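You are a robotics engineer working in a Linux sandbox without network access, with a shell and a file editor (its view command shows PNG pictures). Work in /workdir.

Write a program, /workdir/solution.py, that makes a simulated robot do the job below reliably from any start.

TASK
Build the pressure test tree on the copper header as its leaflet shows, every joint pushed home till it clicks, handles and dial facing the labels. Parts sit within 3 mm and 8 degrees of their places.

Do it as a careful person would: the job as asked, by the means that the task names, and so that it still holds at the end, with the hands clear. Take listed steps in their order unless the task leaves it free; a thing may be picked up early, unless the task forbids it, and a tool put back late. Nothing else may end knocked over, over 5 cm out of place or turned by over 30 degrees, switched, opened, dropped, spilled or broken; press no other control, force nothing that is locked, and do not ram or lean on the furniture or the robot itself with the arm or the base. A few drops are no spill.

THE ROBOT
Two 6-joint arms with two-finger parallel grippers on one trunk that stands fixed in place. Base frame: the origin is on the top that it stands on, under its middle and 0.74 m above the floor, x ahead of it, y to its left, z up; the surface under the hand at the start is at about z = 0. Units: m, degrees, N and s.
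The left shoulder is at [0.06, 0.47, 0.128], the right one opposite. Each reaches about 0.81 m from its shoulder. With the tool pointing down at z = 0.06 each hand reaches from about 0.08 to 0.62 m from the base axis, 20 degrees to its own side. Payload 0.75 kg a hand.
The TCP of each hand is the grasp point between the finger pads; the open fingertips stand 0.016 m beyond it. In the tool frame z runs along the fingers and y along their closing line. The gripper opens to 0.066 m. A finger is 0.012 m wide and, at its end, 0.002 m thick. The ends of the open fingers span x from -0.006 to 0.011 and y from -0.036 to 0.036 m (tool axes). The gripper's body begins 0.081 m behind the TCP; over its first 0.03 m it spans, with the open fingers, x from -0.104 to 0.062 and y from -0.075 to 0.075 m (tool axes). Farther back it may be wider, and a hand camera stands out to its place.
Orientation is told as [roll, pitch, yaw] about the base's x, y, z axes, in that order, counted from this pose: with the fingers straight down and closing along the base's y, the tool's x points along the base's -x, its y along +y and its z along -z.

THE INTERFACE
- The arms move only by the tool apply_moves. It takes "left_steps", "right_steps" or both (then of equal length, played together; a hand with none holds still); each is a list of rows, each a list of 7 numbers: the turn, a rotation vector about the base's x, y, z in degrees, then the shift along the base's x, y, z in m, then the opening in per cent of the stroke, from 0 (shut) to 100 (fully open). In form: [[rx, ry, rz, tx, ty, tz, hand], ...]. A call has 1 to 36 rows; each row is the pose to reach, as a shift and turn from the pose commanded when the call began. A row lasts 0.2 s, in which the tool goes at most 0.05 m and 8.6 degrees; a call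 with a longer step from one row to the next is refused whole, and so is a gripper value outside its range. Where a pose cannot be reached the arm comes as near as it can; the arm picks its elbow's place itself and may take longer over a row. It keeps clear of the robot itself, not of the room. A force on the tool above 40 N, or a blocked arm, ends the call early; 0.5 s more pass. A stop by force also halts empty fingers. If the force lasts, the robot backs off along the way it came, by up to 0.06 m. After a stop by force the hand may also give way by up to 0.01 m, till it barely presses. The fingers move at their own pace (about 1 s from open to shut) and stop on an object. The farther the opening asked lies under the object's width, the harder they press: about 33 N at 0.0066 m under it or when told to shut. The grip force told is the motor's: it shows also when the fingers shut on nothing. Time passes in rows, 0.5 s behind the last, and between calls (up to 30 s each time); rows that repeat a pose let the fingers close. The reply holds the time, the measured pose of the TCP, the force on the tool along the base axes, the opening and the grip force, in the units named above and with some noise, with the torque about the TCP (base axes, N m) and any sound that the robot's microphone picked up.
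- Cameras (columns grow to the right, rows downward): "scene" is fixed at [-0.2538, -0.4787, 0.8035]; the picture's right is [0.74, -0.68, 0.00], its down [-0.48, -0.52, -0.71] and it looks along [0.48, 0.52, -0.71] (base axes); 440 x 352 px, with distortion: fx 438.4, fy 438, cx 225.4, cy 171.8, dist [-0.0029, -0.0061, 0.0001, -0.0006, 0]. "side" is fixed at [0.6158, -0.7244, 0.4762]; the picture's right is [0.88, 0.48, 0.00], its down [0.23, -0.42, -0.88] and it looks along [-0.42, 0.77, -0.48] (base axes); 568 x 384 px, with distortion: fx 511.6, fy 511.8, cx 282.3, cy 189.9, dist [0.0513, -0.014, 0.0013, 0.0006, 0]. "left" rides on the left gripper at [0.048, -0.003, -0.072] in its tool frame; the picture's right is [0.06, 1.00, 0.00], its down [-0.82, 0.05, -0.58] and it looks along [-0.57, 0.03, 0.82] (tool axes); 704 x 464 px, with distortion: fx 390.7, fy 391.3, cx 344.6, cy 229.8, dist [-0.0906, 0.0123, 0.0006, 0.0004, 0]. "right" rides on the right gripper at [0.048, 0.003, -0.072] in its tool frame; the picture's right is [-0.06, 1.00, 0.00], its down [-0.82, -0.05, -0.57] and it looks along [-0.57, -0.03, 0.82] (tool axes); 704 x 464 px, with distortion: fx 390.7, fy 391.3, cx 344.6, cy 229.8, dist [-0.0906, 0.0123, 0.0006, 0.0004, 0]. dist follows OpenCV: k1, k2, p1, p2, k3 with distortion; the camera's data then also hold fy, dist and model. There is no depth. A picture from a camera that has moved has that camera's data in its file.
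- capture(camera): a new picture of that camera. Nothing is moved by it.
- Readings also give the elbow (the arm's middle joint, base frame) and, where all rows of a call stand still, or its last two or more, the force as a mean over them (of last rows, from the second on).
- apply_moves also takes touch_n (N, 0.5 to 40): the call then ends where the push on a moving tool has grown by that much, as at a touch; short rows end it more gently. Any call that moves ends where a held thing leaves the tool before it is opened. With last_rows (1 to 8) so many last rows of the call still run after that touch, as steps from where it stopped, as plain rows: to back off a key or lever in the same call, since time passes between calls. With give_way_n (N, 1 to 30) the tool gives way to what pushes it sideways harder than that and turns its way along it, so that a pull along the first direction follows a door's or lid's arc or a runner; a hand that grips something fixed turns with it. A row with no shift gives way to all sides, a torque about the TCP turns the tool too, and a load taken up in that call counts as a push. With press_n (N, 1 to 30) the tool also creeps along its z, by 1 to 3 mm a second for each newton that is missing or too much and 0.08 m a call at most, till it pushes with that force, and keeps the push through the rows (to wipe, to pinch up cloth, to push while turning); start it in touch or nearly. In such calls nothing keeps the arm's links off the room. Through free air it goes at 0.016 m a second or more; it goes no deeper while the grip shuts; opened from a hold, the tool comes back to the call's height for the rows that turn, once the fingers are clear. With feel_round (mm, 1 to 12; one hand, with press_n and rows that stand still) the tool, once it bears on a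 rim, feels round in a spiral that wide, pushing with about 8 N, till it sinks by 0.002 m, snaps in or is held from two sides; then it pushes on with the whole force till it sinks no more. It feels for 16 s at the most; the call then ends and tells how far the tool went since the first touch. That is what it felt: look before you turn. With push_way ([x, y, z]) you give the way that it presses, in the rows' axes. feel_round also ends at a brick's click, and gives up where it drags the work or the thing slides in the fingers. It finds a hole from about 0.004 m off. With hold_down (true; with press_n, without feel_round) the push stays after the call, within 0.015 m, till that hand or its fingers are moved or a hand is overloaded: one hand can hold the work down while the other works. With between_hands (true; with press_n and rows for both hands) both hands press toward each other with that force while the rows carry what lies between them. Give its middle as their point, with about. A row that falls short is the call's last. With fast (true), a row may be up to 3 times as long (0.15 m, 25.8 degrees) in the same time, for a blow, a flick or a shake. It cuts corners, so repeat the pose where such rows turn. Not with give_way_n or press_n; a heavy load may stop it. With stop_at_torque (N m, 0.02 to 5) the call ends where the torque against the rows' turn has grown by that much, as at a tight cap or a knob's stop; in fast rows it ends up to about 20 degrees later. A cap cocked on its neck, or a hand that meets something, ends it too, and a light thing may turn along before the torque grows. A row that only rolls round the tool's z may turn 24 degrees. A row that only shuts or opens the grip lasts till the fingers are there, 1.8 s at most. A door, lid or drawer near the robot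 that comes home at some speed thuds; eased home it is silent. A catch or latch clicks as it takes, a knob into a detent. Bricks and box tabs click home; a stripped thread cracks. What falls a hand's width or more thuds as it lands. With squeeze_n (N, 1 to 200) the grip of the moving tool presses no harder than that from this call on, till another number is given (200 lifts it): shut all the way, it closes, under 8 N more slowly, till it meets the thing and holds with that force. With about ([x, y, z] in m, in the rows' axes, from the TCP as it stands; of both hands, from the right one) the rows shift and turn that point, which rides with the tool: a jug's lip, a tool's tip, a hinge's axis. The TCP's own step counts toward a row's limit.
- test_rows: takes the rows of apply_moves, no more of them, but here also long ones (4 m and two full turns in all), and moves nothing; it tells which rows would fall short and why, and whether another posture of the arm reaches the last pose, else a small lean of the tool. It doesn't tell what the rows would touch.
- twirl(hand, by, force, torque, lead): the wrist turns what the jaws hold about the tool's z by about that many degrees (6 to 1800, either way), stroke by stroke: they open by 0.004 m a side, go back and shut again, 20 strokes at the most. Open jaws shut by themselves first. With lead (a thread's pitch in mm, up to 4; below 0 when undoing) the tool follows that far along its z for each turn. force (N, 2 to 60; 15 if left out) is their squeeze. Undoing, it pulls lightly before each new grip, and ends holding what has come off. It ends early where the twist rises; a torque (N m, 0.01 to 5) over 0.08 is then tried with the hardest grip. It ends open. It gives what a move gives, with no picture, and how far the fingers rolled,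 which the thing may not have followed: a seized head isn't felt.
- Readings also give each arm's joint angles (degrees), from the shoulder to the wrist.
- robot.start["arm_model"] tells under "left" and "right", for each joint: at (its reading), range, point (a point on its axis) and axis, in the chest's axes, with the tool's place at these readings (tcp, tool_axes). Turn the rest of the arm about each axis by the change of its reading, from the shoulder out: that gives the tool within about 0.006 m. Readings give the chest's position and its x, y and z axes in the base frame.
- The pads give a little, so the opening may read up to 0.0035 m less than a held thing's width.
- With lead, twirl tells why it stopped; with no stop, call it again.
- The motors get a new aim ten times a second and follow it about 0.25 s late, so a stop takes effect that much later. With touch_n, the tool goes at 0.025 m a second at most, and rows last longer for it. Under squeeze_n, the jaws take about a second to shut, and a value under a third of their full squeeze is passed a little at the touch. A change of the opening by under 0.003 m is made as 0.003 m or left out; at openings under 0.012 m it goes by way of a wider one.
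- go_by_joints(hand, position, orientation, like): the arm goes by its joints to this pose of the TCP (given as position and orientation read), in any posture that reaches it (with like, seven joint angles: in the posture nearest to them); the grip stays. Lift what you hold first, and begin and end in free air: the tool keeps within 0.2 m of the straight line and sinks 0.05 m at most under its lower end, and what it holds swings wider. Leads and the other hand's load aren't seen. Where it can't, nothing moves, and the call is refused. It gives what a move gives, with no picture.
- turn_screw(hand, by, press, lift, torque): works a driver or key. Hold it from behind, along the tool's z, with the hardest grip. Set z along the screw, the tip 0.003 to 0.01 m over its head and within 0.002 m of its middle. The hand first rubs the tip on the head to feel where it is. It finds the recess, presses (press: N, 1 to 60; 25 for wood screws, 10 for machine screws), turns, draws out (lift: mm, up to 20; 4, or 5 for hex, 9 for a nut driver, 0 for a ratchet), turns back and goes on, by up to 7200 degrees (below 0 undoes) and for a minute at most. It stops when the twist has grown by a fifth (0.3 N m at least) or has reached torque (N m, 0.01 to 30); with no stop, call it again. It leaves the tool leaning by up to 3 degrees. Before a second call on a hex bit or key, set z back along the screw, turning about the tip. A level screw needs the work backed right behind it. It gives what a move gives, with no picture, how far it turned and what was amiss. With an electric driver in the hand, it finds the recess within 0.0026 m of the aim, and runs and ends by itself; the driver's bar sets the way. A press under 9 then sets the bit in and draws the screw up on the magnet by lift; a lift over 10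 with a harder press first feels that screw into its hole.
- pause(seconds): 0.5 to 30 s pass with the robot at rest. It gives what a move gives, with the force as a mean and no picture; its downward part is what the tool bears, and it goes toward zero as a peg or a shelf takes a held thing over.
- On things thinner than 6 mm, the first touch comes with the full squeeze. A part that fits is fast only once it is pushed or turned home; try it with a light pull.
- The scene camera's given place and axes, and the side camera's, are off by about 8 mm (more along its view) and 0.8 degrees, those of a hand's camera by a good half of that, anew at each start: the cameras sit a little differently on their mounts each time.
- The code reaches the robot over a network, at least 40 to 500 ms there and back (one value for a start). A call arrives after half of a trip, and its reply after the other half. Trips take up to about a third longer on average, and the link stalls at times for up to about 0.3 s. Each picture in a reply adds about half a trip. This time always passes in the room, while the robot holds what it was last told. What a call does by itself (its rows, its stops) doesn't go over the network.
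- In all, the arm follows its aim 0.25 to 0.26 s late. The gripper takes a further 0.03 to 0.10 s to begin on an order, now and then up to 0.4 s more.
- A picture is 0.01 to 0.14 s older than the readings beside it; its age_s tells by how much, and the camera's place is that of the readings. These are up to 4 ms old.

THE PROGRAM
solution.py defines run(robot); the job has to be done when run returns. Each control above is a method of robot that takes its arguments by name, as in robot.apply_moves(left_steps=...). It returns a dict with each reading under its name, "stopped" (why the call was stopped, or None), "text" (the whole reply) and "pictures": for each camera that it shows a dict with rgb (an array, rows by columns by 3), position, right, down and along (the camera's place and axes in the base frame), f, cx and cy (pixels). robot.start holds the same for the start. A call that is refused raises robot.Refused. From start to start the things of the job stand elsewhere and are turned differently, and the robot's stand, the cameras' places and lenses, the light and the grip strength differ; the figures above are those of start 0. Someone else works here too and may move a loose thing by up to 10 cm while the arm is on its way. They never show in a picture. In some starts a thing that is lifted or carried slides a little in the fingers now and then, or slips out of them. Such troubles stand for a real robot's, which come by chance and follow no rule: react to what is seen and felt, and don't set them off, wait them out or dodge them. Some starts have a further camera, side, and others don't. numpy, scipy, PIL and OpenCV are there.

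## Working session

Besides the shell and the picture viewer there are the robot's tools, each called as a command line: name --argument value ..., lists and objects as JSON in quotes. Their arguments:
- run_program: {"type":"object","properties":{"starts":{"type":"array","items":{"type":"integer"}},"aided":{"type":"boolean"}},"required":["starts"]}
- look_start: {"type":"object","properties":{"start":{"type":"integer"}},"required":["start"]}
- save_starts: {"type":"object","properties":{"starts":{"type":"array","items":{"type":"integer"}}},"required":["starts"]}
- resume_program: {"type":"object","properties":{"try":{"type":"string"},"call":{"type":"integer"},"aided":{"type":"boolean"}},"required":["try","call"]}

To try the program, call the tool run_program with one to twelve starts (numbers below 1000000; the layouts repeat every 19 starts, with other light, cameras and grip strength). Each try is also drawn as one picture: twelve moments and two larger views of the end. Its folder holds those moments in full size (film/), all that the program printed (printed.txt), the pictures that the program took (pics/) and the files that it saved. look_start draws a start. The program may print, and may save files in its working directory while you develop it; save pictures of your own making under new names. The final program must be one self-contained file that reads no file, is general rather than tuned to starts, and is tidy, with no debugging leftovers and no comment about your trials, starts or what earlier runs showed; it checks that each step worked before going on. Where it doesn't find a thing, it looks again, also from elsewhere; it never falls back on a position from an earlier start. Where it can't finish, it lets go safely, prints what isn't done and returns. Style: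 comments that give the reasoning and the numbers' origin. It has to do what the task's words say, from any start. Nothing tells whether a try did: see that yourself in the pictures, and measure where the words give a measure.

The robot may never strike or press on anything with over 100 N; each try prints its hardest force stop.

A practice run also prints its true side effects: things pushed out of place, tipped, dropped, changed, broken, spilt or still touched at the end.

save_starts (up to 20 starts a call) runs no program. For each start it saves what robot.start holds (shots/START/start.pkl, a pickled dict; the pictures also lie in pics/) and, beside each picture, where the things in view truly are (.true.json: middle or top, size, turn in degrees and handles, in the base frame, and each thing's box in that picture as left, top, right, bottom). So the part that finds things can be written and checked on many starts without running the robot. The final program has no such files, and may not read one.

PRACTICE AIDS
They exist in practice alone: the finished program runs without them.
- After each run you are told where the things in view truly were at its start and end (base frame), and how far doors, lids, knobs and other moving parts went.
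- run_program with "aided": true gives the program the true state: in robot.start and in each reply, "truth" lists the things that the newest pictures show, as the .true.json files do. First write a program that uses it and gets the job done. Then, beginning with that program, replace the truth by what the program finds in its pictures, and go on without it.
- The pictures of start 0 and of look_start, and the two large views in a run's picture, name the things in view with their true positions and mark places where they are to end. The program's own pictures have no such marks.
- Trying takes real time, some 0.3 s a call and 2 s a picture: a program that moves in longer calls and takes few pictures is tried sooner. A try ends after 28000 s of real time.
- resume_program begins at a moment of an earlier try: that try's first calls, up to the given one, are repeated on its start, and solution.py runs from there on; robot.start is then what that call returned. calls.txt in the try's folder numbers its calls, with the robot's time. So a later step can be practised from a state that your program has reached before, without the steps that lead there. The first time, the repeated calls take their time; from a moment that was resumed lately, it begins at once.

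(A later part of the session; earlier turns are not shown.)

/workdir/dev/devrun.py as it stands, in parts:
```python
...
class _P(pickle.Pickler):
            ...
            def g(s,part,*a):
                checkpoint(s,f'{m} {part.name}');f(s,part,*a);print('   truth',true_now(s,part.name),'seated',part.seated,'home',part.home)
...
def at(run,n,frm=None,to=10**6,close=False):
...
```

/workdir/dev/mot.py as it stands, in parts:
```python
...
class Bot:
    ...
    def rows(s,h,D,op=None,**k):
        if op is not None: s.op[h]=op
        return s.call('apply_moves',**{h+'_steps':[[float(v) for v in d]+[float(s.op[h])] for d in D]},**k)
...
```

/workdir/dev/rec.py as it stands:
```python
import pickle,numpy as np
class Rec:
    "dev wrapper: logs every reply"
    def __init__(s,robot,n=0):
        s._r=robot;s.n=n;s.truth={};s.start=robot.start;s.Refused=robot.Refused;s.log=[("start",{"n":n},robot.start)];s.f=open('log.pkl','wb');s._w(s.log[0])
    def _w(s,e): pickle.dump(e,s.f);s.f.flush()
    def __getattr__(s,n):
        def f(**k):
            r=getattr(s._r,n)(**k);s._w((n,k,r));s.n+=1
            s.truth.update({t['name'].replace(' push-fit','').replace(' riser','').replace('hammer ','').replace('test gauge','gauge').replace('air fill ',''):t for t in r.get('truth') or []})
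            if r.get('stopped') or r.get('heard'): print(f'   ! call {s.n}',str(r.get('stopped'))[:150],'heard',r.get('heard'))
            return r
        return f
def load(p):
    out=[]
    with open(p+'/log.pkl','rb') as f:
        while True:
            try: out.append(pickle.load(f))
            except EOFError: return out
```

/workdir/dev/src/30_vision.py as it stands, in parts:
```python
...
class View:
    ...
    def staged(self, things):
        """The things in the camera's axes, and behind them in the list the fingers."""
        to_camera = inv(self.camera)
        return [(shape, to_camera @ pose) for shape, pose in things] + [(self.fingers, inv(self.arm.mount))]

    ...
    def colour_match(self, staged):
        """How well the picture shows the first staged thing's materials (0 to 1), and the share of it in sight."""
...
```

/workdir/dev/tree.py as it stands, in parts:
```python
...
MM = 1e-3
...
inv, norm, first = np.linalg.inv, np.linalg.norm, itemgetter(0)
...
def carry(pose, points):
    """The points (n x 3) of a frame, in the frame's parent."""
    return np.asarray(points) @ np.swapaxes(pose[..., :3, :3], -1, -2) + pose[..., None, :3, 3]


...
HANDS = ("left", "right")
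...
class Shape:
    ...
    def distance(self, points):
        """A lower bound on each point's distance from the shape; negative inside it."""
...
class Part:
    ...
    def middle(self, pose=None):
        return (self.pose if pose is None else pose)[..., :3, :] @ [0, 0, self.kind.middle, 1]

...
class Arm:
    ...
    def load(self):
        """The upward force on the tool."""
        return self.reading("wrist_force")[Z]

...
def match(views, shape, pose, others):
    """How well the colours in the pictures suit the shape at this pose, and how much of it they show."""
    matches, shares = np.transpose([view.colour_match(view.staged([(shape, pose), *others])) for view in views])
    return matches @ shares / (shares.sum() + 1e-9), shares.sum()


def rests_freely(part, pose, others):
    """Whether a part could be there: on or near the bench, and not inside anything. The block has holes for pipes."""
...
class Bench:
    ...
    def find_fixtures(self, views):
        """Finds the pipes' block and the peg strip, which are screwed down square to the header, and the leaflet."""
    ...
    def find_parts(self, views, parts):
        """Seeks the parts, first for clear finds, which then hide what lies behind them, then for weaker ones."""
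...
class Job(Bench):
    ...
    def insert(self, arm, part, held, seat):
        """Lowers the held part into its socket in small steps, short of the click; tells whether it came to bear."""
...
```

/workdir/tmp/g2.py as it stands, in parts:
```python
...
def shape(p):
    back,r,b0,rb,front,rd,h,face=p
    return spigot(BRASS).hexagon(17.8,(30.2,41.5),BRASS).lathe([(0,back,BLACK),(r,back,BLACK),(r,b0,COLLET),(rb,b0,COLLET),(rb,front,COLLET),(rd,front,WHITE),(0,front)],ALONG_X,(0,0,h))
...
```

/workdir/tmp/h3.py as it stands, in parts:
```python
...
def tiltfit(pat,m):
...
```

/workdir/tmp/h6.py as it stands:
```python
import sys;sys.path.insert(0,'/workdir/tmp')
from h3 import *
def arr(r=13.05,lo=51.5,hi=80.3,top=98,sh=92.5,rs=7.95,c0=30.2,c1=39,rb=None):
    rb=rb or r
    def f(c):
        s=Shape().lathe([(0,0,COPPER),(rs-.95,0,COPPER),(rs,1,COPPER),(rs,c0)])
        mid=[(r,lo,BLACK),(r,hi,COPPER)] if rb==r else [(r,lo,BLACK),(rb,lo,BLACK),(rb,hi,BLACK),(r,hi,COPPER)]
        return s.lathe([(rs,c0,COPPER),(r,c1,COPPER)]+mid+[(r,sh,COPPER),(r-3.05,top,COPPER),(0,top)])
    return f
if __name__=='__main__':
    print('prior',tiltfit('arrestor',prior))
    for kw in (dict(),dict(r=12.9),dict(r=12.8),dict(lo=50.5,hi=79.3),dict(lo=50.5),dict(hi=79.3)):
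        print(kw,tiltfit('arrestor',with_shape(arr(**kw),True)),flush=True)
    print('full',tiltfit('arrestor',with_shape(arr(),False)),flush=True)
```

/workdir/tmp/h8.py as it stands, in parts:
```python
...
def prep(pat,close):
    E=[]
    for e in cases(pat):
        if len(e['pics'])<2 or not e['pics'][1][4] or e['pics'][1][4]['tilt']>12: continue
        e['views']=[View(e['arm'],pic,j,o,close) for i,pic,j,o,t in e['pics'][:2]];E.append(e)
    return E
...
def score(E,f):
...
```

```bash
cd /workdir && export OMP_NUM_THREADS=1 OPENBLAS_NUM_THREADS=1 && cat > tmp/tr9.py <<'EOF'
"print calls of a run between two numbers"
import sys;sys.path.insert(0,'/workdir/dev')
from devrun import *
run,a,b=sys.argv[1],int(sys.argv[2]),int(sys.argv[3]);L=load('runs/'+run)
for i in range(a,b+1):
    c,k,r=L[i]
    if c!='apply_moves': print(i,c,k);continue
    h=[h for h in HANDS if h+'_steps' in k][0];rows=k[h+'_steps'];t=np.array(rows[-1])
    print(i,h[0],len(rows),(t[:3]).round(1),(t[3:6]*1e3).round(1),round(t[6]),{x:y for x,y in k.items() if 'steps' not in x} or '','pos',(np.array(r[h+'_position'])*1e3).round(1),'F',r[h+'_wrist_force'],'op',round(r[h+'_opening']*1e3,1),str(r['stopped'] or '')[:50],r.get('heard') or '')
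EOF
python tmp/tr9.py 034_start36 484 497; sed -n 160,168p runs/034_start36/log.txt | cut -c1-200; sed -n 88,105p runs/034_start47/log.txt | cut -c1-200;  sed -n 114,135p runs/034_start47/log.txt | cut -c1-200; cat /tmp/bash_jobs.1000/df8a4106df1d/stdout | tail -8
```

```text
484 l 3 [ 0.4  0.3 -0.2] [-0.8 -1.1 -3.7] 0  pos [301.4 114.1 185.8] F [0.3, -0.3, -0.4] op 25.4  
485 l 3 [0.  0.1 0.1] [ 0.4 -0.4 -3.4] 0  pos [302.3 113.3 182.5] F [0.4, 0.7, -0.1] op 25.4  
486 l 3 [ 0.   0.1 -0. ] [-0.3  0.2 -3.6] 0  pos [302.1 114.2 179.3] F [1.0, -0.2, 0.0] op 25.4  
487 l 3 [ 0.   0.2 -0.1] [-0.1 -0.3 -3.6] 0  pos [300.7 112.8 176.6] F [-1.0, 1.4, 2.5] op 25.7  
488 l 3 [ 0.  -0.1  0.3] [ 0.8  0.7 -3.8] 0  pos [301.1 111.8 175.9] F [-1.5, 1.7, 3.9] op 25.7  
489 l 3 [ 0.6 -0.  -0.2] [ 0.5  1.4 -3.2] 0  pos [300.  112.6 171.6] F [0.0, -2.6, 1.9] op 25.4  
490 l 3 [-0.   0.2  0.4] [ 1.3  0.9 -3.7] 0  pos [300.6 112.7 169.4] F [0.5, -2.1, 3.5] op 25.4  
491 l 3 [ 0.1 -0.1  0.2] [ 0.8  0.9 -3.7] 0  pos [301.3 112.6 165.8] F [-2.1, -0.7, 4.7] op 25.4  
492 l 1 [0. 0. 0.] [0. 0. 0.] 64  pos [302.7 114.1 162.6] F [0.0, -1.8, 1.8] op 41.3  
493 l 4 [-0.6  0.4 -0.1] [-7.3 14.8 13. ] 64  pos [296.5 119.4 162.9] F [3.7, -5.3, -0.6] op 41.9 stopped in row 4 (left hand): the force on the too 
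494 l 1 [0. 0. 0.] [0. 0. 0.] 100  pos [296.8 117.6 161.8] F [-1.6, 0.4, 0.2] op 65.7  
495 capture {'camera': 'left'}
496 l 31 [100.5 -86.2 -65.8] [-52.6  -7.1  25.8] 100  pos [247.4 111.7 189.9] F [-0.1, 1.9, 0.4] op 65.7  
497 capture {'camera': 'left'}
  spots 2.22 2.30 1.81 2.22 2.05 2.20 2.09 1.79 2.25
laid [110.0 -80.0 17.0] [0.1 -0.1 0.2 0.2 -0.7 -2.6] [0.0 0.8 0.9]
   truth ([0.116, -0.084, 0.017], -30.0, 90) seated False home False
== search blue valve: call 445 t=930 cpu=81
   truth ([0.116, -0.084, 0.017], -30.0, 90) seated False home False
== bring blue valve: call 459 t=975 cpu=82
pick blue valve left 1.64 [-1.9 7.3 60.9] 60.00 [75.4 30.0 92.3 34.3 38.4 -64.2]
  sight arrestor [0.2 -0.2 -0.1 -1.1 0.0 0.4] 0.81 151 0.58
  sight blue valve [-0.3 -0.2 -0.2 -0.1 0.4 -0.2] 0.51 306 0.37
  sight white pipe [-0.0 0.1 -0.0 0.1 0.0 0.0] 1.00 26 0.91
  socket [0.4 -0.1 1.7] 14.99 0.24
  over top [-0.0 -0.3 -0.0 -0.8 -0.3 2.5] [2.5 -4.8 -0.1]
   ! call 278 None heard snap
pushed True (2 -3 1|0.5 -0.6 0.5) (0 -0 7|-0.2 -0.2 0.4) (-2 3 11|-1.8 0.5 0.4) (-0 3 19|-1.7 1.5 0.0) (-2 2 25|-1.5 1.8 -0.0) (1 -1 29|-1.0 1.2 -0.7)
   truth ([0.3, 0.015, 0.083], -84.0, 0) seated True home True
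== bring red valve: call 281 t=513 cpu=61
pick red valve right 0.64 [-5.0 -3.4 58.7] 75.00 [46.7 39.0 71.7 11.2 55.0 150.5]
  sight red valve [1.1 -0.4 -0.9 0.2 -0.2 -0.5] 0.99 98 0.95
  sight red valve [-1.4 0.1 -0.1 0.1 -0.3 -1.8] 0.99 109 0.95
  at grasp [-0.1 0.0 -0.0 0.3 1.0 -1.0] [-1.4 -2.7 -0.1]
  grip 26.10 27.00
  in hand [0.6 0.2 -0.6 1.5 -1.7 0.0] 0.78 1.00
  in hand [3.3 0.2 3.7 2.7 2.3 1.2] 0.56 1.44
  insert [0.5 -0.4 22.8] -1.60 22.2/-2 22.9/-2 23.6/-1 24.8/-1 24.0/0 23.4/-1 18.6/-1 16.6/1 16.4/0 14.1/0 10.4/2 10.2/3 9.9/5 [0.3 -0.5 0.0 -1.2 0.8 9.9] [-0.9 1.2 5.2]
  sight red valve [1.8 0.3 1.7 -0.6 0.1 0.1] 0.84 148 0.78
  socket [-0.6 0.1 10.0] 1.75 1.86
   truth ([0.291, 0.183, 0.144], 91.0, 174) seated True home False
== search red valve: call 346 t=620 cpu=65
  sight red valve [-0.1 -0.4 -0.9 0.9 -0.3 -0.6] 0.82 1083 0.74
  sight red valve [-0.1 -0.4 -0.9 0.9 -0.3 -6.6] 0.82 1081 0.74
  sight red valve [-0.0 -0.4 -29.5 0.8 -0.3 -0.7] 0.79 1097 0.72
  sight red valve [-0.2 -0.4 6.7 0.9 -0.3 -0.6] 0.62 1053 0.49
  sight red valve [-0.0 -0.4 -30.3 0.8 -0.3 -6.6] 0.82 1081 0.74
  sight red valve [-0.3 -0.5 9.8 1.0 -0.4 -0.6] 0.57 1133 0.40
   truth ([0.293, 0.185, 0.132], 90.0, 180) seated False home False
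== bring red valve: call 356 t=650 cpu=68
pick red valve left 0.95 [-2.7 1.3 57.0] 90.00 [82.9 31.6 112.5 -81.2 100.3 146.3]
  sight red valve [-0.1 0.9 0.4 1.2 1.0 0.1] 0.85 312 0.76
  sight red valve [-0.4 0.1 0.2 0.0 0.0 0.1] 0.61 287 0.53
  at grasp [-0.1 0.2 0.1 -0.2 -0.6 -0.4] [0.0 -3.0 -1.6]
  grip 24.10 27.00
  drawn [0.0 0.1 -0.1 0.2 -0.0 1.7] [-1.0 -1.6 -1.4]
  drawn [-0.1 0.2 -0.1 0.3 0.1 6.1] [-1.3 -1.7 -3.7]
  drawn [0.4 0.1 0.0 0.0 0.5 9.8] [0.4 -1.6 -2.7]
  drawn [0.2 -0.1 -0.1 0.2 0.3 13.5] [0.3 -0.3 -3.9]
  drawn [0.4 -0.0 0.1 0.4 0.4 17.1] [0.1 -0.7 -3.6]
  drawn [-0.1 -0.1 -0.1 0.3 -0.3 21.4] [0.2 -0.4 -2.9]
  drawn [-0.3 -0.0 -0.2 0.4 -0.3 25.2] [0.2 0.1 -2.9]
  in hand [3.0 -0.2 0.5 -0.3 -2.0 0.1] 0.34 0.93
034_start37 [0.39, 0.36, 0.9] was missing [] err 1 1 1 1 1 1 2 1 1
034_start38 [0.29, 0.37, 0.86] was missing [] err 2 1 0 1 1 1 1 1 1
034_start39 [0.32, 0.32, 0.76] was missing [] err 1 2 1 1 2 2 1 1 1
034_start40 [0.39, 0.34, 0.88] was missing [] err 1 1 0 4 0 0 1 0 1
034_start41 [0.24, 0.3, 0.88] was missing ['red valve', 'white valve', 'gauge'] err 1 1 1 2 1 3 1 - 2
034_start42 [0.46, 0.39, 0.86] was missing [] err 1 1 1 2 0 1 1 1 1
034_start43 [0.31, 0.29, 0.84] was missing [] err 1 1 2 1 1 1 2 1 0
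034_start44 [0.38, 0.34, 0.74] was missing [] err 1 1 2 1 2 2 2 3 1
```

```bash
cd /workdir && export OMP_NUM_THREADS=1 OPENBLAS_NUM_THREADS=1 && cat > tmp/s9.py <<'EOF'
import re,glob,sys,collections
cnt=collections.Counter()
for f in sorted(glob.glob(f'runs/{sys.argv[1]}/log.txt')):
    name=None
    for l in open(f):
        if l.startswith('pick'): name=' '.join(l.split()[1:3]);kind=[k for k in('pipe','valve','arrestor','gauge','nipple') if k in l][0]
        m=re.match(r'  in hand \[(.*)\] (\S+) (\S+)',l)
        if m:
            cnt[kind,'looks']+=1
            if float(m[3])>1.15: print(f[5:16],name,l.strip()[8:])
        if l.startswith('  insert'):
            cnt[kind,'inserts']+=1;cnt[kind,'felt']+='felt' in l
print(sorted(cnt.items()))
EOF
python tmp/s9.py '034_*'; tail -3 /tmp/bash_jobs.1000/df8a4106df1d/stdout
```

```text
034_start36 blue valve [-2.8 10.0 -2.7 6.3 3.4 10.3] 0.41 1.19
034_start36 blue valve [0.3 -2.9 -0.5 -0.5 0.1 -1.9] 0.50 1.19
034_start38 blue valve [1.9 -0.2 8.4 -0.9 -7.5 0.5] 0.61 3.83
034_start38 blue valve [-6.2 6.0 -0.7 -1.0 -0.2 -3.3] 0.23 1.39
034_start38 nipple right [1.1 -2.5 -0.3 -1.9 0.3 4.2] 0.72 1.18
034_start40 red valve [0.4 -3.5 0.1 1.7 -0.1 3.5] 0.65 1.39
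034_start40 red valve [0.2 -0.8 -0.3 0.0 0.2 -0.1] 0.69 1.17
034_start40 blue valve [-0.6 -4.6 0.2 7.8 0.3 6.4] 0.58 3.33
034_start43 nipple right [5.3 -3.7 -0.4 -1.5 -0.1 2.8] 0.76 1.28
034_start43 red pipe [1.9 2.6 -1.2 1.7 -1.9 -2.3] 0.79 1.19
034_start43 white valve [3.1 -4.0 -0.1 -0.1 -0.7 2.3] 0.60 1.34
034_start44 white pipe [-0.3 1.7 0.3 0.1 1.4 -0.6] 0.70 1.20
034_start44 blue valve [-0.4 21.4 -1.0 -2.4 -1.1 -14.1] 0.30 1.35
034_start44 blue valve [-0.0 -21.8 1.0 2.1 1.1 14.6] 0.54 1.22
034_start44 white valve [-1.1 -1.9 0.3 1.2 0.3 0.2] 0.86 1.16
034_start44 gauge right [-4.0 1.7 2.3 -0.6 3.0 -0.3] 0.78 1.38
034_start45 blue pipe [-1.7 1.7 1.5 0.0 1.3 -0.8] 0.90 1.30
034_start46 nipple right [-1.6 -3.8 -1.1 -1.0 1.2 0.1] 0.76 1.22
034_start47 red valve [3.3 0.2 3.7 2.7 2.3 1.2] 0.56 1.44
034_start47 white valve [1.9 18.4 -2.9 1.9 -3.0 -12.4] 0.32 1.53
034_start47 white valve [-3.2 -25.8 2.7 -2.8 2.9 19.8] 0.62 1.30
034_start47 nipple right [12.0 -1.0 3.4 -2.7 -1.2 4.8] 0.85 1.50
034_start47 nipple right [-2.1 -3.1 -0.1 1.6 -1.0 -0.1] 0.81 1.18
[(('arrestor', 'felt'), 1), (('arrestor', 'inserts'), 11), (('arrestor', 'looks'), 23), (('gauge', 'felt'), 4), (('gauge', 'inserts'), 14), (('gauge', 'looks'), 26), (('nipple', 'felt'), 5), (('nipple', 'inserts'), 14), (('nipple', 'looks'), 28), (('pipe', 'felt'), 20), (('pipe', 'inserts'), 33), (('pipe', 'looks'), 67), (('valve', 'felt'), 8), (('valve', 'inserts'), 48), (('valve', 'looks'), 117)]
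034_start43 [0.31, 0.29, 0.84] was missing [] err 1 1 2 1 1 1 2 1 0
034_start44 [0.38, 0.34, 0.74] was missing [] err 1 1 2 1 2 2 2 3 1
034_start45 [0.27, 0.3, 0.86] was missing [] err 2 1 1 1 1 1 3 1 1
```

```bash
cd /workdir && for s in 36 37 38 39 40 42 43 44 45 46 47; do grep -A12 "== bring .* pipe" runs/034_start$s/log.txt | grep -E "^pick|  insert" | paste - - | sed -E 's/pick (\w+) pipe (\w+) \S+ \[.*\] ([0-9]+)\.00 \[[^]]*\]/\1 \2 \3/' | cut -c1-210 | sed "s/^/$s /"; done
```

```text
36 red right 45
36 white left 45	
37 red right 45
37 white right 45	
38 red right 75
38   insert [-0.4 -1.8 23.7] 0.30 20.9/2 19.9/4 19.3/8 felt 0.7/2 0.6/6 [-0.4 -1.4 0.0 0.9 -0.1 0.6] [0.2 0.0 5.6]	blue left 45
38 white right 45	
39 red right 45
39 white left 45	
40 red left 45
40 white left 45	
42 red right 45
42 white right 45	
43 red right 45
43 white right 45	
44 red right 45
44 white right 45	
45 red left 45
45 white left 45	
46 red left 45
46 white left 45	
47 red right 45
47 white left 45	
```

```bash
cd /workdir && cat > tmp/s10.py <<'EOF'
import re,glob,sys
for f in sorted(glob.glob(f'runs/{sys.argv[1]}/log.txt')):
    for l in open(f):
        if l.startswith('pick'): pk=l;m=re.match(r'pick (.*) (left|right) \S+ \[(.*?)\] (\S+)',l)
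        if l.startswith('  insert') and sys.argv[2] in pk: print(f[14:16],m[1][0],m[2][0],m[4][:-3],'h',m[3].split()[2],l.strip()[7:150])
EOF
python tmp/s10.py '034_*' pipe
```

```text
36 r r 45 h 58.2 [0.4 -0.6 20.3] 0.60 19.9/0 20.7/-0 19.9/-1 19.4/0 19.3/-0 19.2/1 19.1/1 16.6/0 12.6/0 10.7/1 4.5/2 2.8/2 0.6/4 0.7/1 0.7/2 0.6/4 0.6/5 0.5/8 [
36 b r 45 h 58.2 [-1.2 0.4 22.9] 0.80 20.4/0 18.1/1 14.3/1 11.4/2 7.9/1 4.6/2 2.7/1 1.2/3 1.1/5 1.1/8 [0.2 -0.5 0.0 0.2 0.7 1.1] [-0.8 1.6 7.6]
36 w l 45 h 58.2 [-0.8 0.6 22.4] -0.30 21.0/4 felt 2.1/3 2.5/0 2.1/4 [0.6 0.4 -0.2 -2.4 0.7 2.1] [-6.8 10.2 4.5]
37 r r 45 h 58.2 [-0.9 -0.3 21.1] 0.60 19.7/0 15.9/1 13.0/2 8.8/2 6.1/2 2.6/2 1.6/5 1.5/7 [0.4 0.3 -0.3 -0.4 0.5 1.5] [-2.6 -2.5 6.8]
37 b r 45 h 58.2 [0.7 -0.2 24.1] 1.50 20.9/1 20.1/5 20.1/11 felt 1.4/2 2.2/-0 1.8/1 1.8/3 1.7/8 [0.0 -0.4 0.1 0.3 0.3 1.7] [-2.3 -4.7 7.5]
37 w r 45 h 58.2 [0.1 -0.5 22.9] 1.90 21.0/4 21.1/10 felt 2.7/2 2.7/6 2.7/10 [0.7 0.2 -0.1 -1.0 1.0 2.7] [-1.8 -2.8 9.5]
38 r l 75 h 59.7 [-0.4 -1.8 23.7] 0.30 20.9/2 19.9/4 19.3/8 felt 0.7/2 0.6/6 [-0.4 -1.4 0.0 0.9 -0.1 0.6] [0.2 0.0 5.6]
38 b l 45 h 58.2 [0.7 -0.3 24.1] 1.10 21.5/1 18.8/1 15.6/1 10.9/1 9.5/3 5.6/1 4.7/2 2.8/2 0.4/4 0.3/4 0.1/10 [-0.3 0.4 0.5 0.7 -0.4 0.1] [3.4 -2.7 10.5]
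38 w r 45 h 58.2 [-0.3 -0.7 23.5] 1.50 22.3/1 20.8/5 20.7/12 felt 0.5/2 1.0/0 0.6/4 0.6/4 0.6/6 [-0.0 0.1 -0.2 1.2 -0.6 0.6] [-2.4 -5.3 6.5]
39 r r 45 h 58.2 [0.7 -0.5 20.6] 0.70 19.7/-0 19.3/0 19.3/-0 19.4/1 19.4/2 19.3/1 19.2/2 12.7/0 12.0/3 6.8/2 3.1/2 1.0/4 1.0/2 1.0/3 1.0/6 [0.2 -0.2 -0.1 1.6 -0
39 b l 45 h 58.2 [-0.1 0.1 23.7] 0.90 20.3/2 19.6/7 felt 1.6/5 1.6/6 [0.0 -1.1 -0.2 -0.1 -0.7 1.6] [-1.2 0.4 5.6]
39 w l 45 h 58.2 [-0.8 -0.6 24.4] 0.40 21.4/4 21.4/7 felt 1.2/3 3.0/-0 0.9/3 0.8/7 [0.4 0.3 0.2 -1.0 1.1 0.8] [-6.5 9.8 7.1]
40 r l 45 h 58.2 [-0.1 -0.5 23.6] 1.50 20.4/1 19.9/10 felt 1.1/2 1.0/7 [-0.5 1.0 0.6 -0.5 0.9 1.0] [-0.2 2.4 7.1]
40 b l 45 h 58.2 [-0.1 -0.2 23.4] 2.30 20.8/2 19.0/5 13.1/1 9.3/2 5.7/2 4.5/2 2.2/2 1.2/7 [-0.1 -0.0 0.2 0.8 0.1 1.2] [-3.0 2.1 6.9]
40 w l 45 h 58.2 [-0.1 -0.6 24.1] 0.70 20.8/6 felt 1.9/-0 1.9/0 1.8/2 1.8/6 [0.3 0.1 0.1 -0.9 1.1 1.8] [-4.9 6.4 6.0]
42 r r 45 h 58.2 [0.2 0.1 22.9] 0.30 20.6/1 16.9/0 14.5/1 10.5/2 6.8/0 2.7/1 0.2/2 0.1/3 0.1/4 0.1/7 [0.2 0.2 -0.1 0.9 -0.1 0.1] [-1.8 -5.8 6.9]
42 b r 45 h 58.2 [-0.2 0.9 23.6] 1.00 20.2/2 19.8/7 felt 0.8/2 0.9/1 0.9/2 0.8/2 0.8/4 0.7/10 [0.2 -0.4 -0.0 0.6 0.8 0.7] [-3.3 -5.2 9.9]
42 w r 45 h 58.2 [-0.9 0.6 22.5] 0.40 20.6/8 felt 1.2/4 1.6/-1 1.6/2 1.6/3 1.5/7 [0.1 -0.0 0.0 0.9 0.0 1.5] [-0.7 -3.2 6.9]
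43 r r 45 h 58.2 [-0.3 0.7 24.5] 0.70 21.4/1 19.1/6 felt 0.9/2 1.6/-1 1.6/-0 0.9/1 0.7/2 0.7/5 0.7/4 0.6/7 [0.2 0.0 -0.4 2.3 0.0 0.6] [1.1 -1.7 6.9]
43 b l 45 h 58.2 [-0.0 -0.3 24.0] 0.60 21.1/1 18.6/3 13.9/1 9.5/0 6.6/2 3.3/1 1.1/1 0.9/5 0.8/8 [0.1 -0.4 -0.1 0.5 -0.1 0.8] [-1.1 3.3 7.5]
43 w r 45 h 58.2 [0.8 -0.0 22.8] 1.50 20.1/2 19.2/5 19.1/9 felt 0.8/2 1.0/5 1.0/5 0.9/6 0.9/6 [0.2 -0.1 -0.1 1.0 0.8 0.9] [0.6 -0.3 6.2]
44 r r 45 h 58.2 [-0.6 -0.4 24.0] 0.60 21.7/1 19.0/2 19.0/8 felt -1.0/3 1.5/-1 1.6/0 1.6/0 1.5/3 1.3/6 [0.2 0.3 0.0 -0.9 0.1 1.3] [-4.5 -10.6 5.6]
44 b l 45 h 58.2 [-0.7 0.1 23.2] 1.40 19.2/2 15.2/1 12.9/2 9.4/2 5.7/1 3.1/1 1.2/1 1.0/3 0.9/6 [0.1 -0.4 -0.1 0.1 -0.2 0.9] [-2.6 4.0 6.3]
44 w r 45 h 58.2 [-0.2 -0.6 23.8] 1.90 20.5/2 19.9/4 19.1/10 felt 0.9/3 1.0/0 1.0/1 0.9/5 0.9/7 [-0.0 -0.1 0.3 -0.7 0.9 0.9] [-3.2 -4.4 6.7]
45 r l 45 h 58.2 [-0.9 0.1 23.3] 1.40 19.9/3 19.0/8 felt 0.9/3 1.0/2 1.0/5 1.1/7 [-0.2 -0.1 0.4 -0.1 0.5 1.1] [-4.2 3.7 7.3]
45 b l 45 h 58.2 [-0.5 -0.1 23.0] 1.50 19.5/1 16.1/1 12.3/1 9.0/2 5.8/2 3.4/2 1.8/1 0.5/4 0.5/9 [0.2 -0.4 -0.5 0.3 -0.5 0.5] [-1.0 1.9 8.7]
45 w l 45 h 58.2 [0.1 -0.9 24.2] 0.70 21.9/2 19.3/4 19.1/6 felt 0.6/1 0.6/0 0.6/1 0.3/4 0.2/5 [0.0 -0.1 0.3 0.7 -0.0 0.2] [-1.4 3.3 5.3]
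46 r l 30 h 58.1 [0.5 0.8 24.0] 0.60 21.4/1 17.4/1 14.2/1 11.2/1 7.4/2 4.5/1 0.9/1 0.8/3 0.7/8 [-0.0 0.0 -0.1 0.5 0.1 0.7] [-0.2 1.6 7.8]
46 b l 45 h 58.2 [-0.7 0.2 23.4] 0.70 21.3/2 19.7/6 felt 1.4/2 1.3/6 [-0.5 0.3 0.6 1.8 -2.2 1.3] [1.4 -2.7 5.5]
46 w l 45 h 58.2 [0.5 -0.2 23.6] 2.90 20.9/6 20.3/8 felt 1.4/1 1.4/4 1.6/5 1.8/0 1.9/0 1.9/2 1.9/3 1.9/7 1.8/9 [-0.4 0.0 0.3 1.7 -0.5 1.8] [8.2 -9.7 9.4]
47 r r 45 h 58.2 [-0.3 0.2 22.2] 0.60 19.4/2 19.1/2 19.1/0 19.2/-0 19.2/2 19.3/2 13.7/-0 12.3/2 8.6/1 5.1/2 3.4/1 1.1/5 1.0/5 [0.3 -0.1 -0.0 0.6 0.5 1.0] [0.6 -
47 b l 45 h 58.2 [-0.2 -0.5 24.6] 1.10 21.0/1 19.4/4 14.8/2 10.7/1 7.8/2 3.9/1 1.9/0 1.5/1 1.6/7 [0.1 -0.4 -0.1 0.3 -0.2 1.6] [-1.2 1.3 6.7]
47 w l 45 h 58.2 [0.4 0.7 22.2] -0.40 20.2/4 20.4/10 felt 9.0/-1 8.6/2 7.7/1 3.8/1 2.1/2 2.1/5 [0.2 0.2 -0.2 -0.4 -0.6 2.1] [-2.6 1.5 4.8]
```

```bash
cd /workdir && export OMP_NUM_THREADS=1 OPENBLAS_NUM_THREADS=1 && tail -2 /tmp/bash_jobs.1000/df8a4106df1d/stdout; python tmp/mk_hand.py 'runs/034_*' | tr '\n' ' ' && cat > tmp/h9.py <<'EOF'
import sys;sys.path.insert(0,'/workdir/tmp')
from h8 import *
for c in ('red','blue','white'):
    print(c,'prior',tiltfit(c+' pipe',prior))
    for close in (False,True): print(c,close,score(prep(c+' pipe',close),None))
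EOF
python tmp/h9.py
```

```text
034_start45 [0.27, 0.3, 0.86] was missing [] err 2 1 1 1 1 1 3 1 1
034_start46 [0.36, 0.35, 0.87] was missing [] err 1 2 0 1 2 1 2 1 2
034_start36 11 034_start37 12 034_start38 11 034_start39 10 034_start40 12 034_start41 0 034_start42 10 034_start43 9 034_start44 11 034_start45 9 034_start46 10 034_start47 11 red prior n 27 top leans away by -0.2 rms 0.97; centre mean [ 0.96 -0.02 -1.21] sd [1.5  1.14 1.02] max [4.1 2.8 2.8]
red False n 27 lean -0.1 rms 0.99; centre [ 0.21  0.22 -0.54] sd [0.57 0.68 0.46] found 0.849
red True n 27 lean -0.1 rms 0.97; centre [ 0.31  0.22 -0.59] sd [0.61 0.68 0.52] found 0.844
blue prior n 26 top leans away by -1.2 rms 1.08; centre mean [ 0.59  0.14 -1.06] sd [1.25 1.21 0.9 ] max [3.2 2.3 2.9]
blue False n 26 lean -0.9 rms 1.08; centre [ 0.16  0.2  -0.52] sd [0.73 0.75 0.43] found 0.853
blue True n 26 lean -1.1 rms 1.08; centre [ 0.17  0.2  -0.55] sd [0.75 0.75 0.42] found 0.766
white prior n 27 top leans away by 0.0 rms 1.04; centre mean [ 0.13 -0.07 -0.7 ] sd [1.25 1.09 1.06] max [2.7 2.  2.8]
white False n 27 lean 0.1 rms 1.03; centre [-0.07  0.13 -0.27] sd [0.78 0.48 0.58] found 0.567
white True n 27 lean 0.0 rms 1.04; centre [-0.1   0.13 -0.28] sd [0.82 0.55 0.62] found 0.476
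```

```bash
cd /workdir && export OMP_NUM_THREADS=1 OPENBLAS_NUM_THREADS=1 && cat > tmp/d7.py <<'EOF'
import sys,glob,os,re;sys.path.insert(0,'/workdir/dev')
from devrun import *
job,views,truth=at('034_start41',108,frm=0,to=108);views=views[2:]
for a in job.arms: a.woods=a.woods[-sum(v.arm is a for v in views)-1:]
p=job.parts[7];job.fixtures={k:v for k,v in job.fixtures.items() if k in('trunk','header')};job.find_fixtures(views)
fo=tree.fit_outline
def spy(vs,shape,g,w,o,re_,*a):
    r=fo(vs,shape,g,w,o,re_,*a)
    if shape is p.shape and norm(p.middle(g)-[.21,-.284,.012])<.04: print(len(vs),vs[0].call,re_[0],p.middle(g)/MM,g[:3,Z],g[2,X].round(1),'->',p.middle(r[0])/MM,r[0][2,X].round(1),round(r[2],2))
    return r
tree.fit_outline=spy
job.find_parts(views,[p]);print(p.pose)
EOF
python tmp/d7.py | head -50
```

```text
1 26 10 [ 215.24 -279.87   25.  ] [-0.78 -0.57  0.26] -0.0 -> [ 217.57 -281.     23.99] -0.0 0.26
1 26 20 [ 215.24 -279.87   25.  ] [-0.78 -0.57  0.26] -0.0 -> [ 217.46 -280.9    24.09] -0.0 0.27
1 26 10 [ 215.24 -279.87   25.  ] [-0.78 -0.57  0.26] -0.0 -> [ 215.66 -279.66   25.16] 0.0 0.29
1 26 20 [ 215.24 -279.87   25.  ] [-0.78 -0.57  0.26] -0.0 -> [ 213.55 -287.51   22.89] 0.1 0.55
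4 26 10 [ 213.55 -287.51   22.89] [-0.83 -0.55  0.08] 0.1 -> [ 212.04 -285.86   22.1 ] 0.4 0.35
1 26 10 [ 205.86 -271.8    25.  ] [-0.88 -0.39  0.26] -0.0 -> [ 210.15 -271.87   25.05] 0.0 0.25
1 26 20 [ 205.86 -271.8    25.  ] [-0.88 -0.39  0.26] -0.0 -> [ 207.93 -270.43   26.1 ] -0.0 0.33
1 26 10 [ 205.86 -271.8    25.  ] [-0.88 -0.39  0.26] -0.0 -> [ 209.86 -271.87   25.09] -0.0 0.27
1 26 20 [ 205.86 -271.8    25.  ] [-0.88 -0.39  0.26] -0.0 -> [ 207.72 -270.5    26.01] 0.0 0.36
1 36 10 [ 205.13 -278.     11.  ] [-0.91 -0.41  0.  ] -1.0 -> [ 210.51 -284.1    14.27] -1.0 0.53
4 36 10 [ 210.51 -284.1    14.27] [-0.85 -0.53  0.02] -1.0 -> [ 210.23 -283.95   14.73] -1.0 0.29
1 36 10 [ 205.13 -278.     11.  ] [-0.91 -0.41  0.  ] 1.0 -> [ 206.22 -283.96   16.46] 1.0 0.89
4 36 10 [ 206.22 -283.96   16.46] [-0.85 -0.52 -0.  ] 1.0 -> [ 210.47 -284.03   12.05] 1.0 0.64
1 36 10 [ 207.09 -285.83   25.  ] [-0.78 -0.57  0.26] -0.0 -> [ 204.82 -285.6    20.69] 0.0 0.6
4 36 10 [ 204.82 -285.6    20.69] [-0.83 -0.55  0.04] 0.0 -> [ 210.12 -284.15   13.64] 0.0 0.31
1 36 10 [ 207.09 -285.83   25.  ] [-0.78 -0.57  0.26] -0.0 -> [ 204.69 -287.34   22.33] 0.0 0.38
1 36 20 [ 207.09 -285.83   25.  ] [-0.78 -0.57  0.26] -0.0 -> [ 203.98 -286.39   22.05] 0.0 0.37
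1 36 10 [ 204.75 -271.9    25.  ] [-0.94 -0.2   0.26] -0.0 -> [ 203.97 -270.19   24.17] -0.1 0.35
1 36 20 [ 204.75 -271.9    25.  ] [-0.94 -0.2   0.26] -0.0 -> [ 204.81 -270.5    24.39] -0.1 0.41
3 36 10 [ 204.81 -270.5    24.39] [-0.93 -0.3   0.19] -0.1 -> [ 203.95 -272.74   22.3 ] -0.0 0.35
1 36 10 [ 204.75 -271.9    25.  ] [-0.94 -0.2   0.26] -0.0 -> [ 203.81 -268.75   23.88] -0.0 0.16
1 36 20 [ 204.75 -271.9    25.  ] [-0.94 -0.2   0.26] -0.0 -> [ 203.08 -265.28   23.71] 0.0 0.28
1 30 10 [ 215.98 -299.34   11.  ] [-0.67 -0.74  0.  ] -1.0 -> [ 215.8  -292.03   11.22] -1.0 0.23
1 30 20 [ 215.98 -299.34   11.  ] [-0.67 -0.74  0.  ] -1.0 -> [ 214.16 -290.27   10.83] -1.0 0.25
1 30 10 [ 215.98 -299.34   11.  ] [-0.67 -0.74  0.  ] 1.0 -> [ 214.61 -290.81   10.88] 1.0 0.28
1 30 20 [ 215.98 -299.34   11.  ] [-0.67 -0.74  0.  ] 1.0 -> [ 209.8  -284.59   15.69] 1.0 0.84
4 30 10 [ 209.8  -284.59   15.69] [-0.81 -0.57  0.13] 1.0 -> [ 210.5  -283.91   12.06] 1.0 0.67
1 56 10 [ 204.14 -263.31   11.  ] [-0.98 -0.21  0.  ] -1.0 -> [ 203.13 -264.58   13.78] -1.0 0.15
1 56 20 [ 204.14 -263.31   11.  ] [-0.98 -0.21  0.  ] -1.0 -> [ 202.75 -264.67   14.45] -1.0 0.15
1 56 10 [ 204.14 -263.31   11.  ] [-0.98 -0.21  0.  ] 1.0 -> [ 204.27 -265.55   13.77] 1.0 0.28
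1 56 20 [ 204.14 -263.31   11.  ] [-0.98 -0.21  0.  ] 1.0 -> [ 213.15 -274.44   11.04] 1.0 0.77
4 56 10 [ 213.15 -274.44   11.04] [-0.85 -0.53 -0.01] 1.0 -> [ 209.88 -281.35    8.38] 1.0 0.47
1 38 10 [ 224.08 -299.65   11.  ] [-0.5  -0.87  0.  ] 1.0 -> [ 224.33 -296.83    9.66] 1.0 0.14
1 38 20 [ 224.08 -299.65   11.  ] [-0.5  -0.87  0.  ] 1.0 -> [ 224.2  -296.83    9.7 ] 1.0 0.14
1 38 10 [ 224.08 -299.65   11.  ] [-0.5  -0.87  0.  ] -1.0 -> [ 224.18 -298.84   10.58] -1.0 0.07
1 38 20 [ 224.08 -299.65   11.  ] [-0.5  -0.87  0.  ] -1.0 -> [ 225.86 -298.58   10.73] -1.0 0.09
1 30 10 [ 228.26 -298.51   11.  ] [-0.5  -0.87  0.  ] -1.0 -> [ 225.71 -299.69   11.24] -1.0 0.13
1 30 20 [ 228.26 -298.51   11.  ] [-0.5  -0.87  0.  ] -1.0 -> [ 225.48 -299.63   11.26] -1.0 0.12
1 30 10 [ 228.26 -298.51   11.  ] [-0.5  -0.87  0.  ] 1.0 -> [ 225.81 -299.76   10.92] 1.0 0.12
1 30 20 [ 228.26 -298.51   11.  ] [-0.5  -0.87  0.  ] 1.0 -> [ 225.57 -299.64   10.97] 1.0 0.12
1 30 10 [ 200.97 -278.67   11.  ] [-0.91 -0.41  0.  ] 1.0 -> [ 209.14 -283.49   14.96] 1.0 0.79
4 30 10 [ 209.14 -283.49   14.96] [-0.85 -0.52  0.1 ] 1.0 -> [ 210.47 -283.9    11.77] 1.0 0.63
1 30 10 [ 200.97 -278.67   11.  ] [-0.91 -0.41  0.  ] -1.0 -> [ 208.1  -282.17   10.35] -1.0 0.43
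4 30 10 [ 208.1  -282.17   10.35] [-0.87 -0.5   0.06] -1.0 -> [ 210.23 -283.92   14.72] -1.0 0.29
1 38 10 [ 222.33 -300.25   25.  ] [-0.48 -0.84  0.26] -0.0 -> [ 220.16 -300.4    25.6 ] -0.0 0.15
1 38 20 [ 222.33 -300.25   25.  ] [-0.48 -0.84  0.26] -0.0 -> [ 220.31 -300.69   25.64] -0.0 0.13
1 38 10 [ 222.33 -300.25   25.  ] [-0.48 -0.84  0.26] -0.0 -> [ 220.27 -300.28   25.38] 0.0 0.06
1 38 20 [ 222.33 -300.25   25.  ] [-0.48 -0.84  0.26] -0.0 -> [ 218.15 -297.79   24.67] 0.0 0.14
1 30 10 [ 221.69 -299.32   25.  ] [-0.48 -0.84  0.26] -0.0 -> [ 223.38 -297.03   25.1 ] 0.0 0.25
1 30 20 [ 221.69 -299.32   25.  ] [-0.48 -0.84  0.26] -0.0 -> [ 223.31 -297.39   25.05] -0.0 0.28
```

```bash
cd /workdir && export OMP_NUM_THREADS=1 OPENBLAS_NUM_THREADS=1 && cat > tmp/d7.py <<'EOF'
import sys,glob,os,re;sys.path.insert(0,'/workdir/dev')
from devrun import *
job,views,truth=at('034_start41',108,frm=0,to=108);views=views[2:]
for a in job.arms: a.woods=a.woods[-sum(v.arm is a for v in views)-1:]
p=job.parts[7];job.fixtures={k:v for k,v in job.fixtures.items() if k in('trunk','header')};job.find_fixtures(views)
mt=tree.match
def spy(vs,shape,pose,o):
    r=mt(vs,shape,pose,o)
    if norm(p.middle(pose)-[.2104,-.284,.012])<.001: print([v.call for v in vs],r,[v.colour_match(v.staged([(shape,pose),*o])) for v in vs],rests_freely(p,pose,o),[round(s.distance(carry(inv(a),carry(pose,shape.skin))).min()/MM) for s,a in o])
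    return r
tree.match=spy
job.find_parts(views,[p]);print(p.pose)
EOF
python tmp/d7.py | sed 's/np.float[0-9]*//g' | head
```

```text
[36, 43, 41, 30] ((0.8294467014950369), (3.6330807732929236)) [((0.89775825), (1.0)), ((0.6648652), (0.8655737704918033)), ((0.8567712), (0.7675070028011205)), ((0.8826209), (1.0))] True [109, 164, 20, 469, 197, 102, 103, 140, 534, 264, 116]
[30, 36, 43, 41] ((0.833388145020014), (3.635578524102004)) [((0.8868307), (1.0)), ((0.9027516), (1.0)), ((0.67053336), (0.8669950738916257)), ((0.85731304), (0.7685834502103787))] True [109, 164, 20, 469, 197, 102, 103, 140, 534, 264, 116]
[30, 36, 41, 43] ((0.8344464477201594), (3.6351268431175017)) [((0.8867226), (1.0)), ((0.8980203), (1.0)), ((0.87236726), (0.7695530726256983)), ((0.6668904), (0.8655737704918033))] True [109, 164, 20, 469, 197, 102, 103, 140, 534, 264, 116]
[26, 36, 30, 43] ((0.8195880332997295), (3.412148920745539)) [((0.8344499), (0.5449358059914408)), ((0.8914209), (1.0)), ((0.8865621), (1.0)), ((0.65018827), (0.8672131147540983))] True [108, 164, 20, 469, 197, 103, 103, 140, 534, 264, 115]
[36, 43, 41, 30] ((0.8302506285129205), (3.634260600792041)) [((0.89719236), (1.0)), ((0.6658934), (0.8653530377668309)), ((0.8609411), (0.7689075630252101)), ((0.8819378), (1.0))] True [109, 164, 20, 469, 197, 102, 103, 140, 534, 264, 116]
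[36, 43, 41, 30] ((0.8299342347871307), (3.6330807732929236)) [((0.89731264), (1.0)), ((0.66745186), (0.8655737704918033)), ((0.856133), (0.7675070028011205)), ((0.8830886), (1.0))] True [109, 164, 20, 469, 197, 102, 103, 140, 534, 264, 116]
[[-0.04 -0.53 -0.85  0.27]
 [ 0.03  0.85 -0.53 -0.25]
 [ 1.   -0.04 -0.02  0.01]
 [ 0.    0.    0.    1.  ]]
```

```bash
cd /workdir && export OMP_NUM_THREADS=1 OPENBLAS_NUM_THREADS=1 && sed -i 's/^job.find_parts(views,\[p\]);print(p.pose)/for q in job.parts: q.pose=None\njob.find_parts(views,job.parts);print(p.pose,p.last_pose,[q.name for q in job.parts])/' tmp/d7.py && python tmp/d7.py | sed 's/np.float[0-9]*//g' | head; sed -n '/^def find_part/,/^# ---/p' dev/tree.py
```

```text
None None ['red pipe', 'blue pipe', 'white pipe', 'red valve', 'blue valve', 'white valve', 'arrestor', 'gauge', 'nipple']
def find_part(part, views, maps, others, enough, hints=()):
    """The part's pose, or None. A guess from one picture counts only as far as outline and colours fit in several."""
    def fit(some, start, wider=()):
        weight = trust(start, 9 * DEG, 6 * MM, part.kind.middle)
        return fit_outline(some, part.shape, start, weight, others, (*wider, 10, 7, 5, 3, 3))

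    best, tried = None, []
    hinted = [(pose, view) for pose in hints for view in [view for view in views if view.shows(part.middle(pose))][:1]]
    for guess, view in hinted + rank_guesses(part, views, maps):
        if len(tried) >= 40 or enough > 0.65:
            break
        if sum(part.alike(guess, other) for other in tried) >= 2:
            continue
        tried.append(guess)
        pose, _, found, _ = fit([view], guess)
        if found < 0.4:                             # the colours may have placed it 10 mm off
            pose, _, found, _ = fit([view], guess, (20, 15))
        if found < 0.4:
            continue
        several = views_of(part.middle(pose), views, view, 4)
        pose, _, found, _ = fit(several, pose)
        colours, shown = match(several, part.shape, pose, others)
        score = found * np.sqrt(colours) * min(1, shown / 1.5)
        if score > enough and rests_freely(part, pose, others):
            best, enough = pose, score
    return mark_down(views, best) if best is not None and part.kind is PIPE and abs(best[Z, Z]) < 0.9 else best


# --------------------------------------------------------------------------------------------------------- planning
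```

```bash
cd /workdir && export OMP_NUM_THREADS=1 OPENBLAS_NUM_THREADS=1 && cat > tmp/d8.py <<'EOF'
import sys,glob,os,re;sys.path.insert(0,'/workdir/dev')
from devrun import *
job,views,truth=at('034_start41',108,frm=0,to=108);views=views[2:]
for a in job.arms: a.woods=a.woods[-sum(v.arm is a for v in views)-1:]
p=job.parts[7];job.fixtures={k:v for k,v in job.fixtures.items() if k in('trunk','header')};job.find_fixtures(views)
fo=tree.fit_outline
def spy(vs,shape,g,w,o,re_,*a):
    r=fo(vs,shape,g,w,o,re_,*a)
    if shape is p.shape and re_[0]==10: print(len(vs),vs[0].call,(p.middle(g)/MM).round(),g[2,X].round(1),'->',(p.middle(r[0])/MM).round(),round(r[2],2))
    return r
tree.fit_outline=spy
for q in job.parts: q.pose=None
job.find_parts(views,job.parts);print(p.pose)
EOF
python tmp/d8.py | paste - - - | head -50
```

```text
1 106 [  90. -173.   11.] -1.0 -> [  91. -179.   13.] 0.1	1 106 [  90. -173.   11.] 1.0 -> [  88. -172.   12.] 0.14	1 84 [  81. -180.   25.] -0.0 -> [  83. -182.   24.] 0.07
1 84 [  81. -180.   25.] -0.0 -> [  83. -182.   24.] 0.05	1 106 [  74. -181.   11.] 1.0 -> [  76. -180.    9.] 0.15	1 106 [  74. -181.   11.] -1.0 -> [  76. -181.   10.] 0.14
1 108 [  74. -180.   11.] 1.0 -> [  75. -183.   10.] 0.1	1 108 [  74. -180.   11.] -1.0 -> [  75. -181.   10.] 0.1	1 59 [  88. -175.   11.] 1.0 -> [  89. -177.   11.] 0.07
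1 59 [  88. -175.   11.] -1.0 -> [  88. -176.   11.] 0.08	1 106 [  92. -178.   25.] -0.0 -> [  94. -177.   23.] 0.1	1 106 [  92. -178.   25.] -0.0 -> [  93. -175.   22.] 0.11
1 108 [  51. -173.   11.] -1.0 -> [  50. -172.   12.] 0.08	1 108 [  51. -173.   11.] 1.0 -> [  50. -172.   12.] 0.09	1 102 [  93. -162.   25.] -0.0 -> [  92. -163.   25.] 0.1
1 102 [  93. -162.   25.] -0.0 -> [  92. -162.   25.] 0.11	1 63 [  55. -162.   11.] -1.0 -> [  54. -161.   11.] 0.45	4 63 [  54. -161.   11.] -1.0 -> [  53. -163.   11.] 0.12
1 63 [  55. -162.   11.] 1.0 -> [  54. -161.   11.] 0.44	4 63 [  54. -161.   11.] 1.0 -> [  56. -165.    8.] 0.16	1 36 [  53. -165.   25.] -0.0 -> [  54. -166.   24.] 0.14
1 108 [  64. -174.   25.] -0.0 -> [  65. -172.   25.] 0.07	1 108 [  64. -174.   25.] -0.0 -> [  62. -177.   28.] 0.09	1 81 [  36. -119.   11.] -1.0 -> [  35. -119.   13.] 0.12
1 81 [  36. -119.   11.] 1.0 -> [  35. -119.   13.] 0.15	1 36 [  52. -151.   11.] 1.0 -> [  52. -152.   10.] 0.13	1 36 [  52. -151.   11.] -1.0 -> [  51. -151.   10.] 0.07
1 56 [  40. -142.   11.] 1.0 -> [  40. -142.   11.] 0.08	1 56 [  40. -142.   11.] -1.0 -> [  40. -142.   11.] 0.06	1 59 [  51. -161.   25.] -0.0 -> [  50. -162.   28.] 0.1
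1 94 [  52. -135.   25.] -0.0 -> [  52. -135.   25.] 0.08	1 94 [  52. -135.   25.] -0.0 -> [  51. -135.   25.] 0.07	1 59 [  93. -163.   11.] 1.0 -> [  93. -161.   10.] 0.08
1 59 [  93. -163.   11.] -1.0 -> [  92. -162.   10.] 0.07	1 38 [ 103. -164.   25.] -0.0 -> [ 103. -163.   24.] 0.11	1 38 [ 103. -164.   25.] -0.0 -> [ 100. -162.   27.] 0.13
1 106 [ 102. -167.   11.] 1.0 -> [ 100. -164.   12.] 0.08	1 106 [ 102. -167.   11.] -1.0 -> [ 101. -164.   11.] 0.08	1 63 [  40. -114.   11.] 1.0 -> [  40. -113.   11.] 0.0
1 63 [  40. -114.   11.] -1.0 -> [  40. -113.   11.] 0.0	1 38 [  38. -139.   11.] 1.0 -> [  36. -140.   14.] 0.09	1 38 [  38. -139.   11.] -1.0 -> [  36. -140.   14.] 0.06
1 106 [  90. -173.   11.] -1.0 -> [  91. -179.   13.] 0.1	1 106 [  90. -173.   11.] 1.0 -> [  88. -172.   12.] 0.14	1 84 [  81. -180.   25.] -0.0 -> [  83. -182.   24.] 0.05
1 84 [  81. -180.   25.] -0.0 -> [  83. -182.   24.] 0.07	1 106 [  74. -181.   11.] 1.0 -> [  76. -180.    9.] 0.15	1 106 [  74. -181.   11.] -1.0 -> [  76. -181.   10.] 0.14
1 108 [  74. -180.   11.] 1.0 -> [  75. -183.   10.] 0.1	1 108 [  74. -180.   11.] -1.0 -> [  75. -181.   10.] 0.1	1 59 [  88. -175.   11.] -1.0 -> [  88. -176.   11.] 0.08
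1 59 [  88. -175.   11.] 1.0 -> [  89. -177.   11.] 0.07	1 106 [  92. -178.   25.] -0.0 -> [  93. -175.   22.] 0.11	1 106 [  92. -178.   25.] -0.0 -> [  94. -177.   23.] 0.1
1 108 [  51. -173.   11.] -1.0 -> [  50. -172.   12.] 0.08	1 108 [  51. -173.   11.] 1.0 -> [  50. -172.   12.] 0.09	1 102 [  93. -162.   25.] -0.0 -> [  92. -163.   25.] 0.1
1 102 [  93. -162.   25.] -0.0 -> [  92. -162.   25.] 0.11	1 63 [  55. -162.   11.] -1.0 -> [  54. -161.   11.] 0.45	4 63 [  54. -161.   11.] -1.0 -> [  53. -163.   11.] 0.12
1 63 [  55. -162.   11.] 1.0 -> [  54. -161.   11.] 0.44	4 63 [  54. -161.   11.] 1.0 -> [  56. -165.    8.] 0.16	1 36 [  53. -165.   25.] -0.0 -> [  54. -166.   24.] 0.14
1 108 [  64. -174.   25.] -0.0 -> [  62. -177.   28.] 0.09	1 108 [  64. -174.   25.] -0.0 -> [  65. -172.   25.] 0.07	1 81 [  36. -119.   11.] 1.0 -> [  35. -119.   13.] 0.15
1 81 [  36. -119.   11.] -1.0 -> [  35. -119.   13.] 0.12	1 36 [  52. -151.   11.] 1.0 -> [  52. -152.   10.] 0.13	1 36 [  52. -151.   11.] -1.0 -> [  51. -151.   10.] 0.07
1 56 [  40. -142.   11.] -1.0 -> [  40. -142.   11.] 0.06	1 56 [  40. -142.   11.] 1.0 -> [  40. -142.   11.] 0.08	1 59 [  51. -161.   25.] -0.0 -> [  50. -162.   28.] 0.1
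1 94 [  52. -135.   25.] -0.0 -> [  52. -135.   25.] 0.08	1 94 [  52. -135.   25.] -0.0 -> [  51. -135.   25.] 0.07	1 59 [  93. -163.   11.] 1.0 -> [  93. -161.   10.] 0.08
1 59 [  93. -163.   11.] -1.0 -> [  92. -162.   10.] 0.07	1 38 [ 103. -164.   25.] -0.0 -> [ 103. -163.   24.] 0.11	1 38 [ 103. -164.   25.] -0.0 -> [ 100. -162.   27.] 0.13
1 106 [ 102. -167.   11.] 1.0 -> [ 100. -164.   12.] 0.08	1 106 [ 102. -167.   11.] -1.0 -> [ 101. -164.   11.] 0.08	1 63 [  40. -114.   11.] 1.0 -> [  40. -113.   11.] 0.0
1 63 [  40. -114.   11.] -1.0 -> [  40. -113.   11.] 0.0	1 38 [  38. -139.   11.] -1.0 -> [  36. -140.   14.] 0.06	1 38 [  38. -139.   11.] 1.0 -> [  36. -140.   14.] 0.09
None		
```

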